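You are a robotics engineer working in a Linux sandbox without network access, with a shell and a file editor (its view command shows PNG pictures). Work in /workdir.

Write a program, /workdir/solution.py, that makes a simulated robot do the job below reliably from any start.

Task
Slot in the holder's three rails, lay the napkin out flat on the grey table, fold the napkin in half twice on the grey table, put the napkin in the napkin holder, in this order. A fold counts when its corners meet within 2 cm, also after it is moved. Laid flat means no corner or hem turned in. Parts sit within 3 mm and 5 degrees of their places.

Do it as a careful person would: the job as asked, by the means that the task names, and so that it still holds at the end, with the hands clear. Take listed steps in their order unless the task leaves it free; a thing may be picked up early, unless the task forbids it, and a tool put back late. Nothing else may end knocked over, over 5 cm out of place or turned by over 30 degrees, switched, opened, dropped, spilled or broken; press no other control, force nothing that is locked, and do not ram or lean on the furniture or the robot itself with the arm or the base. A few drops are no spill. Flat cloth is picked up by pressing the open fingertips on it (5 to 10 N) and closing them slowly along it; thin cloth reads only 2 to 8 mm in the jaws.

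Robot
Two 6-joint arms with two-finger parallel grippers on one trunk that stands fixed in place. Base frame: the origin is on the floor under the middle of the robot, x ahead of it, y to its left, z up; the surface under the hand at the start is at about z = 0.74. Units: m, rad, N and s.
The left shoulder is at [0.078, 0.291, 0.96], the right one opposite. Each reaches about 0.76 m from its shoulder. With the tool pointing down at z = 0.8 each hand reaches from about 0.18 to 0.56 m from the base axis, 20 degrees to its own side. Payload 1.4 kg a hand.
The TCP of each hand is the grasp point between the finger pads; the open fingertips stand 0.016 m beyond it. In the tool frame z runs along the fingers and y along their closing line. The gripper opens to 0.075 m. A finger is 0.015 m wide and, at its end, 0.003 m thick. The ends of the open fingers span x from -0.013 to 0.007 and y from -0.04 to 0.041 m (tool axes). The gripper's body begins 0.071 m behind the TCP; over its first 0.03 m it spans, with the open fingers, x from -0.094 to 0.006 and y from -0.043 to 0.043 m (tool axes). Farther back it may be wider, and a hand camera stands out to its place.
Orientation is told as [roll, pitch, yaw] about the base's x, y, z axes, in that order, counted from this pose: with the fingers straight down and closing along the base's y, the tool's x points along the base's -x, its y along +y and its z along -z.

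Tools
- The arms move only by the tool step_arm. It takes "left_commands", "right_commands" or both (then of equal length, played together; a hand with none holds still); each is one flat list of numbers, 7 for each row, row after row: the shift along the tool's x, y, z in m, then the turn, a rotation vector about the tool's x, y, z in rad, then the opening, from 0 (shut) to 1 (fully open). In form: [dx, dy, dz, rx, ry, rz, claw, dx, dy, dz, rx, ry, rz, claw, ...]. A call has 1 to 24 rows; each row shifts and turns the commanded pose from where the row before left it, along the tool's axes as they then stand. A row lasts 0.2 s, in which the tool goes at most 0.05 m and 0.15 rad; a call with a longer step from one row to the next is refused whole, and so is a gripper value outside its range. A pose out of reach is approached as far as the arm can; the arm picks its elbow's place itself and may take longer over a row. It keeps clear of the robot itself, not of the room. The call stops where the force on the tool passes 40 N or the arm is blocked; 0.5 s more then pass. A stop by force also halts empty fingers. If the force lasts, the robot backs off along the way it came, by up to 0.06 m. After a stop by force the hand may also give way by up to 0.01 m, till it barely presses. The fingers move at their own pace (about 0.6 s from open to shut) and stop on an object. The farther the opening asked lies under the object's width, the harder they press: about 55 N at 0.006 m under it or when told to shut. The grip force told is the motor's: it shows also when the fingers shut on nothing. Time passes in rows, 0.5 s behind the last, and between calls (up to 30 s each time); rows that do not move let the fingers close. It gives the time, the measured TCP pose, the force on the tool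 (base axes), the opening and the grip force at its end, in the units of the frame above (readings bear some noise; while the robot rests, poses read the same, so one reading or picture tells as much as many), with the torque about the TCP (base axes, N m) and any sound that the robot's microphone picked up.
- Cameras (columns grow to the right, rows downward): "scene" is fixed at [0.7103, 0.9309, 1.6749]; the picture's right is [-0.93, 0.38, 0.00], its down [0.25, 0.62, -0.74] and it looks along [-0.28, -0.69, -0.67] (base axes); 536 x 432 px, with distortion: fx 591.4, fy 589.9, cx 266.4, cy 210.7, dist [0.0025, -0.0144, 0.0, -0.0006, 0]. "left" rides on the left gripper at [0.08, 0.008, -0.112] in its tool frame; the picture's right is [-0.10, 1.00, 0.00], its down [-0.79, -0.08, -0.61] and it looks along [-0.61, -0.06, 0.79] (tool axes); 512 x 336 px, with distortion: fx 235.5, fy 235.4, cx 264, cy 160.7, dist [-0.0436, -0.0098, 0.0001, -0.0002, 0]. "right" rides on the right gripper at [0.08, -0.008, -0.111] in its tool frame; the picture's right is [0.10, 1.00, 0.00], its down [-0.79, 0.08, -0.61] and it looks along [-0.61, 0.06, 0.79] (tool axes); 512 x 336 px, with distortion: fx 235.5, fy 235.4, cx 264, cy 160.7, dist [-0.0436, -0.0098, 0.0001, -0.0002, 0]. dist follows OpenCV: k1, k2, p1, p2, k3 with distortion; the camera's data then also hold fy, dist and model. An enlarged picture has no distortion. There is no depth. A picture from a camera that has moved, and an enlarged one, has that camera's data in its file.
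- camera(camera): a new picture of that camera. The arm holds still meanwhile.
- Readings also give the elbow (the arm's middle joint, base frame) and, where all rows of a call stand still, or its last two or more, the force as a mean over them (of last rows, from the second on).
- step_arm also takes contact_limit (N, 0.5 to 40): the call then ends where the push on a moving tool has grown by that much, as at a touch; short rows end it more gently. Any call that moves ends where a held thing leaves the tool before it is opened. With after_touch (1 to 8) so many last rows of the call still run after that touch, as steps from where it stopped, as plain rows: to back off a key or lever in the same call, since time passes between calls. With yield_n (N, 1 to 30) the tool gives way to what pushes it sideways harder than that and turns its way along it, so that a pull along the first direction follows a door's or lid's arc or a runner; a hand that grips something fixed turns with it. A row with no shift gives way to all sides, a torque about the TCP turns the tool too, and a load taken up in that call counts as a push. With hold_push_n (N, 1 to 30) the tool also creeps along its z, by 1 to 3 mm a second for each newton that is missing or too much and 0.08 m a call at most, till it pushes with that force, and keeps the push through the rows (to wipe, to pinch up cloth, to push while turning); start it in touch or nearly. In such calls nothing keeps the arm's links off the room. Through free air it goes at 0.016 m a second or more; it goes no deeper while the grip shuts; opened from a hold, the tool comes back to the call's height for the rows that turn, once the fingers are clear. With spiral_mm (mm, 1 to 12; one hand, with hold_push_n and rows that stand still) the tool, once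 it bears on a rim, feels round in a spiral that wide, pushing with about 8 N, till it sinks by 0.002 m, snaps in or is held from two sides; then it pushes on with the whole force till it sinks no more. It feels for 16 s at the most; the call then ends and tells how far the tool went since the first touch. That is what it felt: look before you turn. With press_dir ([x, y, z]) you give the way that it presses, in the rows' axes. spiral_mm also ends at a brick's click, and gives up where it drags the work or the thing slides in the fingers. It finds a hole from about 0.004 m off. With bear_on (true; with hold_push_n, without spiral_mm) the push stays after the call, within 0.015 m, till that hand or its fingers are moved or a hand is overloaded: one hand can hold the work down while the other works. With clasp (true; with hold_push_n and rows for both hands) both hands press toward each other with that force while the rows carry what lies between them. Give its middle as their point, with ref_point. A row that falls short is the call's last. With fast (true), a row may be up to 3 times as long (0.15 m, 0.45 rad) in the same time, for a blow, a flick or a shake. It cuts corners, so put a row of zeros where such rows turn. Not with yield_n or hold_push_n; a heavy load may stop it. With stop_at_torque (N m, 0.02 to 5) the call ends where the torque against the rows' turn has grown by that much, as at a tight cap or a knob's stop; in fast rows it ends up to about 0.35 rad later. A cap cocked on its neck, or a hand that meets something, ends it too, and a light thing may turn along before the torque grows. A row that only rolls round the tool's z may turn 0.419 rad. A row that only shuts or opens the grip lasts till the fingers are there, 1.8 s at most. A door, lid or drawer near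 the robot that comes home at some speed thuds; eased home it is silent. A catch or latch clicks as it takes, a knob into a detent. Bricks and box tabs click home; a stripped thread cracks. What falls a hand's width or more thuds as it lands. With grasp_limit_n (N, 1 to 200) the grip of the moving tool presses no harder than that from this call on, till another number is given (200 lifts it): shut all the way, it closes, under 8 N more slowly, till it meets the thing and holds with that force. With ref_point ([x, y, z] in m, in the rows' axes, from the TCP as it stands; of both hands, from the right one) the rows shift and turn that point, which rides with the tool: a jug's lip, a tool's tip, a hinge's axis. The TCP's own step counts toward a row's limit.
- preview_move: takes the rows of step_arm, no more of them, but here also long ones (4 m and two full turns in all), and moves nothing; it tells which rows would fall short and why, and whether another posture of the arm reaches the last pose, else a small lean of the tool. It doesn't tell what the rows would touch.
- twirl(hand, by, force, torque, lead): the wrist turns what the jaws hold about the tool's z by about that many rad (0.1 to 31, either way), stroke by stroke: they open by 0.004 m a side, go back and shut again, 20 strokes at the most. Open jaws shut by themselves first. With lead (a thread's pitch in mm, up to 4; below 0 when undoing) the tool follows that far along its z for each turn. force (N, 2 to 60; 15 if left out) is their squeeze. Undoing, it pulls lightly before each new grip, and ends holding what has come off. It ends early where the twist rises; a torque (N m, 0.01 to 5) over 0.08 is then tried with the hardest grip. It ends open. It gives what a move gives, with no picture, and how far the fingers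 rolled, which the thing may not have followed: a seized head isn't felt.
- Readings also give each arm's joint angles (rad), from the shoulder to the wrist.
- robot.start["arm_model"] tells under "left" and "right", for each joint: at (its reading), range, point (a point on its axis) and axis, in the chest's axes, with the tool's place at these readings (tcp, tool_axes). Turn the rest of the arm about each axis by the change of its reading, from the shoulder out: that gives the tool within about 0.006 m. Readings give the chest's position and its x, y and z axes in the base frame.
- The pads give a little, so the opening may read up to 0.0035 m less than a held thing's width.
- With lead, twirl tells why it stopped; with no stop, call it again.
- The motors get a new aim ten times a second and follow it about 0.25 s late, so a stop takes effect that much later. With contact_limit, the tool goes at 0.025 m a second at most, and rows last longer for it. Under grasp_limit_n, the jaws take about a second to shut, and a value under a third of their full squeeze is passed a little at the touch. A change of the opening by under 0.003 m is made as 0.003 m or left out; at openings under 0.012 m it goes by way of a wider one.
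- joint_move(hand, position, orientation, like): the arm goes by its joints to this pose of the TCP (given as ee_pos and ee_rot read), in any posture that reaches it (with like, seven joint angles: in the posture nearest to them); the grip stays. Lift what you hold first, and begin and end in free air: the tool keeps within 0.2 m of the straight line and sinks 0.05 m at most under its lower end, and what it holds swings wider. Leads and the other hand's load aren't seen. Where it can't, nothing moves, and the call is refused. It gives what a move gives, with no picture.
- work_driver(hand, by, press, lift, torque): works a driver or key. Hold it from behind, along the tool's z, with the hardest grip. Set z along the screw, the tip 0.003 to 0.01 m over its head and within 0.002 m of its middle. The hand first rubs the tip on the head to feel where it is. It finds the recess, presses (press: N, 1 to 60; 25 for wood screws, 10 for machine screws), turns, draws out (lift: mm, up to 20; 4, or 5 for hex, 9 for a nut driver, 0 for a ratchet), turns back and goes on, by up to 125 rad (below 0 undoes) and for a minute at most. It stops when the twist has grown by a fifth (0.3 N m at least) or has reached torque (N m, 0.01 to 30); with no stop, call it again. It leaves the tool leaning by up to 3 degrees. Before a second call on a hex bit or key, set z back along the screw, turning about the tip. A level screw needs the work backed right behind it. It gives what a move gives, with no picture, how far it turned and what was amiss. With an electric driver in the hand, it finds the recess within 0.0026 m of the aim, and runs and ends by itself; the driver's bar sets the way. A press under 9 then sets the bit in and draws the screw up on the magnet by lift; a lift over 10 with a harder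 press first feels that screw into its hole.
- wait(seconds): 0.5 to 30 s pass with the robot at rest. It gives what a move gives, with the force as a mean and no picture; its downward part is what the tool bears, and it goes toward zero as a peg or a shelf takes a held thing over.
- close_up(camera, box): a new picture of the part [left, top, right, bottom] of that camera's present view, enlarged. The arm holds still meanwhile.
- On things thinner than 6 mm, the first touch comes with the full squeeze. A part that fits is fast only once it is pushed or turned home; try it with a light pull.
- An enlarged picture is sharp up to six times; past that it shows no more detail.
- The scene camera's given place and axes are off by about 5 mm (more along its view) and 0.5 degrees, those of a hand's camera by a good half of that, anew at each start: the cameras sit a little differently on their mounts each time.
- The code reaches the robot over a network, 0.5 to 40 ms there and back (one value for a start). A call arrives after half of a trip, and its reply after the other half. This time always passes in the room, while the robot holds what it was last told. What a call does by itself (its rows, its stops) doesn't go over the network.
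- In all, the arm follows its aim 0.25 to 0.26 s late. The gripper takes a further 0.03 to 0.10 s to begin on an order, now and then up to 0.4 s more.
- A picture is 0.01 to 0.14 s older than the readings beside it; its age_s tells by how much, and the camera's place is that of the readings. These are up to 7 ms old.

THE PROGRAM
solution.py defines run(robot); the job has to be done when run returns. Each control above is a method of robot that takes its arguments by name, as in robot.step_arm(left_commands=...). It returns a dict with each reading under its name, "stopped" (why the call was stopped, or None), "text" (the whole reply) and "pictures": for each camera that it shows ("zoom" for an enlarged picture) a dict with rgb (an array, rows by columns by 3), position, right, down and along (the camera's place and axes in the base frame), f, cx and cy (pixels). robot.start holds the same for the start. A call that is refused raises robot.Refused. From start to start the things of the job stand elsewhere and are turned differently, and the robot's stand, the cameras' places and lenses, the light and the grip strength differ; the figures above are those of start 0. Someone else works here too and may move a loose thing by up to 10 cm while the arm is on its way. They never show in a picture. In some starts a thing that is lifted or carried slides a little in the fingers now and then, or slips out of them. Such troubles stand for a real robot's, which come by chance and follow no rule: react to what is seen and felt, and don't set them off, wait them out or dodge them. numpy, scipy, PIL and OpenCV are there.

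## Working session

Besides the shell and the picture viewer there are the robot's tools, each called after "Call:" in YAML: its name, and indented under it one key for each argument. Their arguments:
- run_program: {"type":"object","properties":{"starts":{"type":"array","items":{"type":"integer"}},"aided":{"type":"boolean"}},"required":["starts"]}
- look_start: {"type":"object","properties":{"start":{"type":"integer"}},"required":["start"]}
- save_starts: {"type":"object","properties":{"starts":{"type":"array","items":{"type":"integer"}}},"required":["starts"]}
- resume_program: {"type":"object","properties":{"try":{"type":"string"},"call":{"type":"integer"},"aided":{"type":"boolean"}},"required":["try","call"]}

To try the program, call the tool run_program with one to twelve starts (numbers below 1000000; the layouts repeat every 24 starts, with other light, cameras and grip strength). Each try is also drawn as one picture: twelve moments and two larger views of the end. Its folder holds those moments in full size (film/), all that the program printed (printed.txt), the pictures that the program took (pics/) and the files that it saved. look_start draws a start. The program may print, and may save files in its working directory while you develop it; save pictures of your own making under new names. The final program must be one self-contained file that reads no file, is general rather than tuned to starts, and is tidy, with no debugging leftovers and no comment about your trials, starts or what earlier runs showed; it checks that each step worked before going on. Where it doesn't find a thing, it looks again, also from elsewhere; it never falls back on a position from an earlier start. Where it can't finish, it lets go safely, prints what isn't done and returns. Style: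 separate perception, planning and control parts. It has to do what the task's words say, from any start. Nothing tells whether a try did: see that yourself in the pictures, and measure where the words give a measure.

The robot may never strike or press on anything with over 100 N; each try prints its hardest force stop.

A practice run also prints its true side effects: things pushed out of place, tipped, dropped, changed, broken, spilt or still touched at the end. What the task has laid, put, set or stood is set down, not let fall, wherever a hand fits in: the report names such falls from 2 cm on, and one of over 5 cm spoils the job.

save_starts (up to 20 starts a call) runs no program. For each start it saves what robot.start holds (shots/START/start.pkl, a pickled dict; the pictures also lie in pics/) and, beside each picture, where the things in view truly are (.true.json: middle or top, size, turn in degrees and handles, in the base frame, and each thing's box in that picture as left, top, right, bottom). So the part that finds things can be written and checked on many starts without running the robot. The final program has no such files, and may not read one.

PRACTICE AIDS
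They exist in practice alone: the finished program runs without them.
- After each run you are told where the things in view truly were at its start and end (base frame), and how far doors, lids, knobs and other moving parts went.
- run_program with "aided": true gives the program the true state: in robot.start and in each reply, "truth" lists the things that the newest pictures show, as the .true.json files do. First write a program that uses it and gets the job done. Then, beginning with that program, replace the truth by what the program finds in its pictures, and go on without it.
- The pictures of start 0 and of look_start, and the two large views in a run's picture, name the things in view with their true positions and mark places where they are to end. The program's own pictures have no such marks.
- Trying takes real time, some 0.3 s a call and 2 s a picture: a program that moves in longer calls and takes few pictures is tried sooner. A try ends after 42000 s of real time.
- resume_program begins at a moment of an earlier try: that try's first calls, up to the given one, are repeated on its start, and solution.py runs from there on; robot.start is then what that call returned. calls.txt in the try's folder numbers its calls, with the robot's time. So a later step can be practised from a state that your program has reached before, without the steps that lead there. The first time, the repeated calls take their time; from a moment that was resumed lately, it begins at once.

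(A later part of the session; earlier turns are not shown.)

```bash
cd /workdir && sed -n 46,206p parts/p78*
```

```text
        for run in (0.13, 0.1, 0.07, 0.04, 0.0):
            raised = carry_pose(pose @ FINGERTIP + (0.1 - 0.3 * run) * UP, tool_yaw(pose), np.clip(pose.R[:, 2] @ direction(tool_yaw(pose)), -0.3, 0.3))
            hovers = {end: arm.chain.solve(raised.shifted(end * run * sheet.frame.R[:, 0]))[0] for end in (-1, 1)}
            if all(arm.chain.off_stand(q) > 0.035 for q in hovers.values()):
                break
        corners = {end: self.find_corner(arm, seen, (end, side), arm.chain.forward(q)) for end, q in hovers.items()}
        found = [corner.p - end * HALF_SIDE * seen.frame.R[:, 0] for end, corner in corners.items() if corner is not None]
        return np.mean(found, axis=0) if found else None

    def lay(self, crease):
        """Lifts the pinched line and draws it down to its place. The right hand lets go of it. Tells whether the left one keeps it."""
        rig, right = self.rig, self.rig.right
        paths = [crease.path(arm) for arm in self.bench.arms]
        for speed, *parts in zip((0.02, 0.015), *paths):
            rig.move(*[dict(zip(self.bench.arms, map(Way, poses))) for poses in zip(*parts)], speed=speed)
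            if len(self.hands.holding()) < 2:
                return False
        rig.settle(self.bench.arms, 0.003)
        zoom(rig, 'z-laid', crease.end @ [0.08, 0, 0]); log('  widths', [a.width for a in self.bench.arms])  #DEV
        rig.move({right: Way(opening=0.018)}, *[{right: Way(crease.station(right, *where))} for where in
                                                ((-0.007, 0.012), (-0.025, 0.02, 0.2), (-0.02, 0.08, 0.1))], speed=0.012)
        return bool(self.hands.holding())

    def ridge_pose(self, arm, sheet):
        """The pinch at this arm's end of the middle line, or None. It allows for the outer layer's longer way round the second fold."""
        bench, inset = self.bench, -self.INSET * arm.side * sheet.frame.R[:, 1]
        outside = pinch_pose(arm, sheet.at(0, arm.side) + inset, heading(inset), 0.0, bench.holder)[0]
        bench.rest([] if self.hands.holding() else [self.rig.other(arm)])
        middle = None if outside is None else self.find_middle(arm, sheet, outside)
        if middle is None:
            return None
        return pinch_pose(arm, middle + inset + self.ALLOWANCE[arm.name] * sheet.frame.R[:, 0], sheet.frame.yaw - np.pi / 2, 0.0, bench.holder, 0.25 - 0.05 * arm.side)[0]

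    def pinch_ridge(self, sheet):
        """Pinches up both ends of the middle line. Tells whether both hands hold it in a single pleat."""
        for _ in range(3):
            poses = {arm: self.ridge_pose(arm, sheet) for arm in self.bench.arms if arm not in self.hands.holding()}
            log('FOLD', {a.name: p and (p @ FINGERTIP).round(3).tolist() + [round(tool_yaw(p), 2), round(float(np.arccos(-p.R[2, 2])), 2), round(self.tilts[a], 3)] for a, p in poses.items()})  #DEV
            if None in poses.values():
                break
            self.bench.travel({arm: hovering(pose) for arm, pose in poses.items()}, self.RIDGE_OPENING)
            for arm in self.hands.pinch({arm: tilted(pose, self.tilts[arm]) for arm, pose in poses.items()}, self.RIDGE_OPENING, within=0.0025):
                self.tilts[arm] += np.clip(4 * self.hands.drifts.get(arm, 0.0), -0.015, 0.015)
            for arm in [arm for arm in self.hands.holding() if arm.width > 0.004]:
                self.hands.unpinch([arm], self.RIDGE_OPENING)
            if len(self.hands.holding()) == 2:
                return True
        for arm in self.hands.holding():
            self.hands.unpinch([arm], self.RIDGE_OPENING)
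        return False

    def halve(self, sheet):
        """Pinches up the middle line, lifts that, and lays both halves down behind it."""
        self.open_corners = []
        if not self.pinch_ridge(sheet):
            return None
        zoom(self.rig, 'z-pinched', sheet.frame.p)  #DEV
        place = half_place(self.bench.holder)
        self.crease = CreasePoses(*self.bench.arms, place)
        return Sheet(place, HALVED) if self.lay(self.crease) else None

    def hand_over(self, sheet, crease):
        """The left hand lays its end of the crease on a finger of the right one, which runs up to that end and takes it.

        Gives the frame of the sheet's near open corner as each arm has it, or None."""
        rig, (left, right) = self.rig, self.bench.arms
        own = Pose(sheet.at(-1, 1), sheet.frame.R)

        def under(x, back=0.0, z=0.008, opening=0.04):
            return own @ HemPoses.holding([x, HemPoses.HOLD[1] - back, z], 0.0, opening).turned(3 * (x - 0.035) * UP, [x, HemPoses.HOLD[1], z])

        rig.go(left, crease.station(left, 0.002, 0.035, -0.4), speed=0.012, settle=0.004)
        self.bench.travel({right: under(0.085, 0.06, 0.05)}, 0.04)
        DEV['tag'] = 'before'; rig.look('right'); hem_shot(rig, {left: own}, 'before')  #DEV
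        rig.go(right, under(0.08, 0.04), speed=0.02, settle=0.003)
        rig.go(right, under(0.08), speed=0.012, free=False)
        rig.move({left: Way(crease.station(left, 0.0, 0.028, -0.3))}, {left: Way(opening=0.018)},
                 *[{left: Way(crease.station(left, *where, -0.4).shifted(-out * own.R[:, 0]))} for out, *where in
                   ((0.0, -0.004, 0.028), (0.0, -0.018, 0.034), (0.03, -0.015, 0.08), (0.03, 0.06, 0.09))], speed=0.012, free=False)
        rig.go(right, under(HemPoses.HOLD[0]), speed=0.012, free=False, settle=0.004)
        DEV['tag'] = 'trace'  #DEV
        end = outer_corner(rig.look("right"), own @ Pose(-HALF_SIDE * LEFT), -1, 0.018, 0.06)
        end = -0.012 if end is None else np.clip(end[0], -0.03, 0.01)
        log('  depth right', end)  #DEV
        x = HemPoses.HOLD[0] + min(end, 0.0)
        rig.move({right: Way(under(x))}, {right: Way(under(x, opening=0.0), 0.0)}, {right: Way()}, speed=0.009, free=False)
        self.holds[right] = np.array([x - end, 0.03, 0.0])
        corner = self.find_corner(left, sheet, (-1, 1), own @ carry_pose([0.02, -0.03, 0.08], -0.9), TABLE_Z + 0.002)
        return {left: Pose(corner.p, own.R), right: own @ Pose(end * AHEAD)} if corner is not None and self.hands.holding() else None

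    def take_hem(self, frames):
        """Lifts the end of the crease, and takes the hem's corner with the left hand. Tells whether both hands hold."""
        rig, (left, right), grip = self.rig, self.bench.arms, HemPoses.GRIP

        def tracing(tip, roll=0.0, opening=JAW_TRAVEL):
            return {left: Way(frames[left] @ HemPoses.tracing(tip, roll, opening), opening)}

        def lifting(height, raised):
            return {right: Way(frames[right] @ HemPoses.holding([self.holds[right][0], HemPoses.HOLD[1] + 0.004, height], raised))}

        rig.move(tracing([-0.025, -0.05, 0.06], 0.3) | lifting(0.045, 1.0), tracing([-0.022, -0.118, 0.03], 0.4),
                 tracing([-0.02, -0.122, 0.014], 0.4), speed=0.02, settle=0.003)
        hem_shot(rig, frames, 'ready'); rig.look('left')  #DEV
        rig.move(tracing([0.03, -0.122, 0.012], 0.35), tracing([0.032, -0.085, 0.013], 0.2), tracing(grip) | lifting(0.03, 0.6), speed=0.012, free=False)
        hem_shot(rig, frames, 'at'); rig.look('left')  #DEV
        self.holds[left] = at_height(grip, 0.0)
        rig.move(tracing(grip + 0.003 * UP, 0.0, 0.0), {left: Way()}, speed=0.009, free=False)
        hem_shot(rig, frames, 'aside')  #DEV
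        return len(self.hands.holding()) == 2

    def follow(self, turn, stations, speed):
        """Takes the held hem through these stations. Tells whether both hands keep it."""
        self.rig.move(*[{arm: Way(turn.pose(arm, *station)) for arm in self.bench.arms} for station in stations], speed=speed, free=False)
        hem_shot(self.rig, turn.corners, f'at{stations[-1][1]}')  #DEV
        return len(self.hands.holding()) == 2

    def hang(self, turn):
        """Lifts the sheet by the held hem, and levels that till the sheet hangs straight. Tells whether both hands keep it."""
        right, stations = self.rig.right, HemTurn.RISE
        for _ in range(4):
            if not self.follow(turn, stations, 0.02):
                return False
            self.rig.settle(self.bench.arms, 0.003)
            low = outer_corner(self.rig.look("right"), turn.corners[right] @ Pose(-0.09 * AHEAD), -1, 0.03, 0.1)
            log('  hang', low, turn.slope)  #DEV
            if low is None or abs(low[1]) < 0.012:
                break
            turn.slope, stations = turn.slope - 0.55 * low[1], stations[-1:]
        return True

    def turn_hem(self, turn):
        """Hangs the sheet up, lays its free half down, and brings the held half back over that. Tells whether both hands keep it.

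        Each hand aims at the corner that it sees under its own."""
        if not self.hang(turn):
            return False
        for speed, stations, reach in HemTurn.DOWN:
            if not self.follow(turn, stations, speed):
                return False
            turn.aim({arm: outer_corner(self.rig.look(arm.name), turn.corners[arm], arm.side, 0.002, reach) for arm in self.bench.arms})
        return True

    def release(self, turn, arm):
        """Opens a hand on the landed hem, and draws it out sideways."""
        self.rig.go(arm, turn.leaving(arm, 0.0, JAW_TRAVEL), JAW_TRAVEL, speed=0.009, free=False)
        self.rig.go(arm, turn.leaving(arm, 0.06, 0.04), 0.04, speed=0.012, free=False)
        self.hands.withdraw([arm])

    def see_corners(self, frame):
        """Where in this frame, at the quarter's open corner, the layers' corners lie, the top one first. None if they don't show."""
        arm = self.rig.left
        self.bench.travel({arm: view_pose(arm, frame @ [0.033, -0.033, 0.0], -1.0, 0.3, 0.3) or arm.goal}, JAW_TRAVEL)
        DEV['tag'] = 'w-mend'  #DEV
        view = self.rig.look(arm.name)
        outer = outer_corner(view, frame, 1, 0.003, 0.06)
        if outer is None:
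            return None
        corner = flat_pose(outer, 0.75 * np.pi)
        DEV['tag'] = 's-mend'  #DEV
        corners = layer_corners(self.rig.zoom(frame @ corner @ [-0.014, 0.0, 0.0], 0.05, arm.name, view), frame @ corner)
        return None if corners is None else corner @ corners
```

```bash
cd /workdir && python st.py '118*'; cat parts/p05*
```

```text
187:  >.33 | Tf*:-2 >.33 | U:1 TOW >.47 | U:- c31.6 TOW >.4 | U:1 c1.5 a32 >.64 | COMB >.69 | T*:-c >.57 | U:0 c1.6 a23 >.4 | U:0 c2.1 a23 >.28 | U:b TOW >.36 | U:a watchdog [1991]
188:  >.35 | Tf*:3c >.49 | U:0 c1.6 a21 >.59 | COMB >.83 | >.85 | COMB >.97 | Tf*:01 >.82 | COMB >.0 | FLAT@819 pinchLR FOLD1 True m22 m22 m22 m22 >.27 | t22/21 FOLD2 False >.27 | U:2 c2.0 a10 >.69 | COMB >.98 | FLAT@1731 pinchLR FOLD1 True watchdog [1997]
189:  >.34 | Tf*:32 >.83 | COMB >.0 | FLAT@217 pinchLR FOLD1 True m27 m36 m18 m19 >.28 | t20/20 FOLD2 False >.28 | U:0 c1.9 a21 >.61 | COMB >.9 | >.91 | >.9 | COMB >.99 | FLAT@1282 pinchLR FOLD1 True m30 m38 m68 >.3 | FOLD2 False >.3 | U:3 watchdog [1999]
190:  >.31 | Tf*:32 >.46 | U:0 c1.6 a23 >.83 | COMB >.99 | FLAT@501 pinchLR FOLD1 True m20 m19 m29 m39 >.28 | t39/44 FOLD2 False >.28 | U:2 c1.6 a30 >.26 | ERROR Traceback (most recent call last): [1291]
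191:  >.31 | T:3c TAKE >.31 | U:a TOW >.27 | U:2 c32.3 c1.8 a3 >.18 | U:- c0.0 c31.5 c1.8 a30 >.77 | COMB >.96 | >.93 | COMB >.98 | FLAT@1245 pinchLR FOLD1 True m5 >.33 | FOLD2 False >.33 | U:c TOW >.36 | U:- watchdog [2000]
192:  >.37 | Tf:a2 >.36 | U:1 TOW >.41 | U:d c1.6 a1a >.5 | U:1 c0.0 c1.8 a32 >.34 | U:1 c1.8 a30 >.8 | COMB >.98 | >.97 | >.96 | COMB >.99 | FLAT@1412 pinchLR FOLD1 True m30 m27 m16 m16 watchdog [1998]
193:  >.33 | Tf*:-2 >.43 | U:1 c8.6 TOW >.34 | U:2 c2.0 a13 >.4 | U:3 c1.6 a12 >.7 | COMB >.96 | FLAT@966 pinchLR FOLD1 True m5 FOLD2 False >.32 | U:3 c32.0 c1.6 a23 >.66 | COMB >.9 | >.87 | COMB >.98 | FLAT@1951 pinchLR watchdog [1993]
194:  >.32 | T*:32 >.87 | COMB >.99 | FLAT@215 pinchLR FOLD1 True m6 m11 >.27 | t11/19 t13/19 FOLD2 True >.27 | U:0 c1.7 a21 >.35 | U:b c1.7 a12 >.85 | COMB >.99 | FLAT@1176 pinchLR FOLD1 True m19 m14 >.27 | t14/13 t15/13 FOLD2 True >.27 | U:1 c2.0 a23 >.33 | U:0 watchdog [2000]
import sys, os, time, pickle  #DEV
np.set_printoptions(precision=4, suppress=True, linewidth=190)  #DEV
DEV = dict(pics=[], t0=time.time(), file=None, truth=None, tag='')  #DEV
def log(*a):  #DEV
    if DEV['file'] is None: DEV['file'] = open('log.txt', 'a', buffering=1) if '/runs/' in os.getcwd() else sys.stdout  #DEV
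    print(*a, file=DEV['file'])  #DEV
def record(rig, camera, picture, reply, view):  #DEV
    watch()  #DEV
    DEV['truth'] = reply.get('truth', DEV['truth']); n = len(DEV['pics']); DEV['pics'].append(n)  #DEV
    os.makedirs('rec', exist_ok=True)  #DEV
    pic = dict(picture); pic['rgb'] = cv2.imencode('.png', picture['rgb'][..., ::-1])[1]  #DEV
    pickle.dump(dict(pic=pic, cam=camera, tag=DEV['tag'], grey=rig.grey[camera], truth=reply.get('truth'), fingers=np.packbits(view.hidden), cal=(view.pose.p, view.pose.R), tools={h: (a.pose.p, a.pose.R) for h, a in rig.arms.items()}, qs={h: a.q for h, a in rig.arms.items()}, lead={h: a.lead for h, a in rig.arms.items()}, lag={h: a.aim_q - a.q for h, a in rig.arms.items()}, r={k: v for k, v in rig.reply.items() if k not in ('pictures', 'text', 'truth')}), open(f'rec/{n:03d}.pkl', 'wb'))  #DEV
    log(f'  pic {n} {camera} {DEV["tag"]}')  #DEV
def trace(rig, chunks):  #DEV
    watch()  #DEV
    for l in rig.reply['text'].splitlines():  #DEV
        if not l.startswith(('left_', 'right_', 'time_s', 'chest', 'left joints allow', 'right joints allow', 'truth', 'stops so far')): log('    TEXT', l[:300])  #DEV
    for a, c in chunks.items(): log(f"    t={rig.reply['time_s']:.1f} real={time.time()-DEV['t0']:.0f} {a.name[0]} n={len(c)} tip={(a.tip*1000).round(1)} miss={(a.miss*1000).round(1)} rot={np.degrees(rotvec(a.goal.R@a.pose.R.T)).round(1)} lag={((a.aim_q-a.q)*1000).round(0)} F={rig.reply[a.name+'_wrist_force']} w={a.width} gf={a.squeeze} {rig.reply['stopped'] or ''}")  #DEV
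def truth(name): return [t for t in DEV['truth'] if t['name'] == name]  #DEV
def start_number(): return int(os.getcwd().split('start')[-1].split('_')[0])  #DEV
DEV['limit'] = 1500  #DEV
def watch():  #DEV
    if '/runs/' in os.getcwd() and time.time() - DEV['t0'] > DEV['limit']: raise KeyboardInterrupt('watchdog')  #DEV
class Counted:  #DEV
    def __init__(s, robot, n=0): s.r = robot; s.start = robot.start; s.Refused = robot.Refused; DEV['calls'] = n  #DEV
    def __getattr__(s, k):  #DEV
        def f(**kw): r = getattr(s.r, k)(**kw); DEV['calls'] += 1; return r  #DEV
        return f  #DEV
def checkpoint(b, name, **extra):  #DEV
    c = b.calibration; d = dict(start=b.rig.robot.start, calls=DEV['calls'], state=c.state, spread=c.spread, reply={k: v for k, v in b.rig.reply.items() if k != 'pictures'}, slotted=[(p.p, p.R) for p in b.slotted], extra=extra, arms={h: {k: getattr(a, k) for k in ('aim_q', 'goal_q', 'lead', 'push', 'opening', 'motors')} for h, a in b.rig.arms.items()})  #DEV
    pickle.dump(d, open(f'ck_{name}.pkl', 'wb')); log('CHECKPOINT', name, 'call', DEV['calls'])  #DEV
def restore(cls, robot, file):  #DEV
    DEV['t0'] = time.time(); d = pickle.load(open(file, 'rb')); r = Counted(robot, d['calls']); r.start = d['start']; b = cls(r)  #DEV
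    b.calibration = c = Calibration(b.arms, Pose()); c.state, c.spread = d['state'], d['spread']; b.rig.read(d['reply']); b.slotted = [Pose(*p) for p in d['slotted']]  #DEV
    for h, a in b.rig.arms.items():  #DEV
        a.__dict__.update(d['arms'][h]); a.calibrate(c.state[c.part[a]][:6], c.state[c.part[a]][6:])  #DEV
    return b, d['extra']  #DEV
def napkin_truth(tag=''):  #DEV
    for t in (truth('napkin') if DEV['truth'] else [])[:1]:  #DEV
        oc = np.array(t['own_corners']); log('NAPKIN', tag, 'open', t['lies_open'], 'top', t['top_z'], (oc * 1000).round().astype(int).tolist(), 'sides', (np.linalg.norm(oc - np.roll(oc, 1, 0), axis=1) * 1000).round())  #DEV
def rail_truth(rail, holder):  #DEV
    if not DEV['truth']: return  #DEV
    H = [t for t in truth('napkin holder') if 'centre' in t]; R = truth('rhinestone rail')  #DEV
    if not H or not R: return log('    truth: none')  #DEV
    H = flat_pose(at_height(H[0]['centre'], TABLE_Z), np.radians(H[0]['yaw'] + 90)); mine = holder.inverse() @ rail  #DEV
    t = min(R, key=lambda t: norm(H.inverse() @ t['centre'] - mine.p))  #DEV
    log('    truth: rail', ((H.inverse() @ t['centre']) * 1000).round(), 'yaw', t['yaw'], 'tilt', t['tilt'], t['foot_top_z'], 'believed', (mine.p * 1000).round(1), round(np.degrees(mine.yaw), 1), 'holder', H.p[:2], round(np.degrees(H.yaw)))  #DEV
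def rails_truth():  #DEV
    H = [t for t in truth('napkin holder') if 'centre' in t] if DEV['truth'] else []  #DEV
    if not H: return None  #DEV
    H = flat_pose(at_height(H[0]['centre'], TABLE_Z), np.radians(H[0]['yaw'] + 90))  #DEV
    return [((H.inverse() @ t['centre']) * 1000).round().astype(int).tolist() + [t['tilt']] for t in truth('rhinestone rail')]  #DEV
def zoom(rig, tag, point, reach=.2): DEV['tag'] = tag; rig.zoom(np.array(point), reach); napkin_truth(tag)  #DEV
def corners_true(): t = truth('napkin') if DEV['truth'] else []; return np.array(t[0]['own_corners']) if t else None  #DEV
def fold_truth(tag):  #DEV
    c = corners_true()  #DEV
    if c is not None: log(tag, 'xy gaps', np.sort(np.linalg.norm(c[:, None, :2] - c[None, :, :2], axis=-1)[np.triu_indices(4, 1)] * 1000).round())  #DEV
def peep(rig, tag, arms):  #DEV
    if DEV.get('peep') or not arms: DEV['tag'] = tag; [rig.look(c) for c in [a.name for a in arms] or ['scene']]  #DEV
def corner_ids(grips):  #DEV
    c = corners_true(); d = [np.linalg.norm((c - g.corner.point)[:, :2], axis=1) for g in grips] if c is not None else []  #DEV
    return ''.join(str(e.argmin()) if e.min() < .03 else 'abcd'[e.argmin()] if e.min() < .07 else '-' for e in d)  #DEV
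def hold_hem(grips): return all(grip.at_corner and abs(wrap(tool_yaw(grip.pose) - heading(grip.hem), np.pi)) < 0.4 for grip in grips)  #DEV
def hem_shot(rig, frames, tag):  #DEV
    f = frames[rig.left]; zoom(rig, 'z-' + tag, f @ [.1, -.08, .03], .16); DEV['tag'] = tag  #DEV
    if corners_true() is not None: log('HEM', tag, rig.left.width, rig.right.width, (f.inverse() @ np.array([*corners_true(), rig.left.tip, rig.right.tip]) * 1000).round().astype(int).tolist())  #DEV
```

```bash
cd /workdir && cp -r parts parts_118 && cat parts/p32* ed.py && grep -h "tip roll 0.0" runs/11[78]*/log.txt | awk '{print $5}' | sort | tr '\n' ' '; python st.py '114*' | grep -o "FOLD1 True.\{0,150\}" | grep "FOLD2 True" | cut -c1-150
```

```text
class Sheet:
    """The napkin lying as a rectangle: frame is its middle, half its half sizes.

    Once it is measured, faults tells how far the cloth's outline strays from each point of the rim; nan where that didn't show."""

    RIM = np.array([point for s in np.linspace(-1, 1, 12, endpoint=False) for point in ((s, -1), (1, s), (-s, 1), (-1, -s))])
    CORNERS = np.abs(RIM).min(axis=1) == 1

    def __init__(self, frame, half):
        self.frame, self.half, self.faults = frame, np.array(half, float), None

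    @classmethod
    def around(cls, napkin, half, yaw):
        """The rectangle of these half sizes, the longer one first, that covers the napkin best, turned as near to yaw as can be."""
        box = cv2.boxPoints(cv2.minAreaRect(napkin.points[:, :2].astype(np.float32)))
        longer = max(box[1] - box[0], box[2] - box[1], key=norm)
        period = np.pi / 2 if half[0] == half[1] else np.pi
        return cls(flat_pose(at_height(box.mean(axis=0), TABLE_Z), yaw + wrap(heading(longer) - yaw, period)), half)

    def at(self, u, v):
        """The point at these parts of the half sizes."""
        return self.frame @ [u * self.half[0], v * self.half[1], 0.0]

    @property
    def rim(self):
        return np.array([self.at(u, v) for u, v in self.RIM])

    def outline_in(self, sight):
        local = self.frame.inverse() @ TABLE_CHART.points(TABLE_Z)
        points, seen = sight.outline((np.abs(local[..., :2]) < self.half + 0.02).all(axis=-1))
        return points[seen]

    def fitted(self, points, give=0.004):
        """The rectangle that fits outline points best. Its half sizes may give by about so much."""
        sheet = self
        for scale in (0.02, 0.01, 0.005, 0.003, 0.003):
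            local = (sheet.frame.inverse() @ points)[:, :2]
            axis = (np.abs(local) - sheet.half).argmax(axis=1)
            normal = np.eye(2)[axis] * np.sign(local)
            errors = (local * normal).sum(axis=1) - sheet.half[axis]
            slopes = np.c_[normal, local[:, 0] * normal[:, 1] - local[:, 1] * normal[:, 0], np.abs(normal)]
            weights = 1 / (1 + (errors / scale) ** 2) / 0.01 ** 2
            firm = 1 / np.square([0.03, 0.03, 0.3, give, give])
            step = np.linalg.solve(slopes.T @ (weights[:, None] * slopes) + np.diag(firm),
                                   slopes.T @ (weights * errors) + firm * np.r_[0, 0, 0, self.half - sheet.half])
            sheet = Sheet(sheet.frame @ flat_pose([step[0], step[1], 0.0], step[2]), sheet.half + step[3:])
        return sheet

    def measured(self, sight):
        """This sheet as a picture shows it, or None."""
        points = self.outline_in(sight)
        if len(points) < 150:
            return None
        sheet = self.fitted(points)
        shown = ndimage.map_coordinates(ndimage.binary_erosion(sight.known, iterations=6), TABLE_CHART.index(sheet.rim).T, order=0)
        gaps = np.linalg.norm(sheet.rim[:, None, :2] - points[None, :, :2], axis=-1).min(axis=1)
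        sheet.faults = np.where(shown, gaps, np.nan)
        return sheet

    def has_size(self, half):
        return np.abs(self.half - half - 0.002).max() < (0.006 if (half == SPREAD).all() else 0.012)

    def ragged(self, half):
        """The points of the rim where a sheet of these half sizes lacks a corner or a piece of hem, or has cloth sticking out."""
        return self.rim[self.faults > (0.01 + 0.0025 * self.CORNERS if (half == SPREAD).all() else 0.018)]

    def is_neat(self, half):
        return self.has_size(half) and len(self.ragged(half)) == 0 and np.isnan(self.faults).mean() < 0.4


def measure_sheet(sight, half, yaw, keep_out):
    """The cloth in a picture as a rectangle of about these half sizes. None if there is none."""
    napkin = Napkin([sight], keep_out)
    return Sheet.around(napkin, half, yaw).measured(sight) if napkin.found else None
import glob
def sub(p,a,b,n=1):
    p=glob.glob(f'/workdir/parts/{p}*.py')[0] if not p.endswith('.py') else p
    s=open(p).read(); assert s.count(a)>=1,(p,a); assert n==0 or s.count(a)==n,(p,a,s.count(a)); open(p,'w').write(s.replace(a,b))
def cut(p,a,b,new=''):
    """replace from marker a up to (not including) marker b (None = end of file)"""
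    p=glob.glob(f'/workdir/parts/{p}*.py')[0] if not p.endswith('.py') else p
    s=open(p).read(); i=s.index(a); j=len(s) if b is None else s.index(b,i+1); open(p,'w').write(s[:i]+new+s[j:])
0.149 0.155 0.158 0.224 0.226 0.228 0.233 0.234 0.236 0.236 0.237 0.237 0.239 0.240 0.241 0.242 0.243 0.243 0.243 0.244 0.244 0.244 0.246 0.254 0.262 0.263 0.263 0.263 0.263 0.265 0.265 0.267 0.268 0.269 0.269 0.270 0.270 0.270 0.270 0.270 0.272 0.275 0.276 0.276 0.281 0.287 0.289 0.291 0.293 0.296 0.299 0.300 0.303 0.306 0.306 0.308 0.308 0.308 0.311 0.315 0.315 0.316 0.317 0.317 0.317 0.318 0.320 0.320 0.320 0.322 0.322 0.323 0.326 0.326 0.327 0.328 0.330 0.330 0.331 0.332 0.332 0.333 0.333 0.334 0.338 0.342 0.345 0.348 0.348 0.349 0.349 0.349 0.350 0.350 0.350 0.353 0.353 0.354 0.356 0.357 0.358 0.358 0.358 0.360 0.363 0.364 0.365 0.367 0.368 0.368 0.371 0.372 0.374 0.376 0.393 FOLD1 True >.27 | t10/14 t11/14 FOLD2 True SLIDE >.27 | SLIDE >.27 | SLIDE >.26 | SLIDE >.25 | >.26 | h6/6 h11/6 DONE [905]
FOLD1 True >.26 | t6/13 t6/13 FOLD2 True SLIDE >.26 | PUT False >.26 | Tn*:2- >.48 | Tfn*:1- TAKE >.48 | Tf*:1- >.38 | Tfn*:0- >.4 | Tf*:2- >.41 | SLI
FOLD1 True >.26 | t8/14 t7/14 FOLD2 True SLIDE >.26 | SLIDE >.26 | >.27 | h5/9 h5/9 DONE [1717]
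FOLD1 True >.26 | t16/16 t15/16 FOLD2 True SLIDE >.26 | SLIDE >.26 | >.25 | h7/8 h6/8 DONE [1110]
FOLD1 True >.29 | t5/56 t7/56 FOLD2 True SLIDE >.28 | SLIDE >.28 | SLIDE >.28 | >.28 | h48/50 PUT False >.28 | TAKEOUT >.21 | Tfn:-c >.49 | Tn*:c0 >.3
FOLD1 True >.26 | t10/12 t11/12 FOLD2 True SLIDE >.26 | SLIDE >.26 | SLIDE >.26 | SLIDE >.26 | >.25 | h6/7 h10/7 DONE [943]
FOLD1 True >.27 | t17/18 t16/18 FOLD2 True SLIDE >.27 | SLIDE >.27 | SLIDE >.26 | >.26 | h7/11 h12/11 DONE [1013]
```

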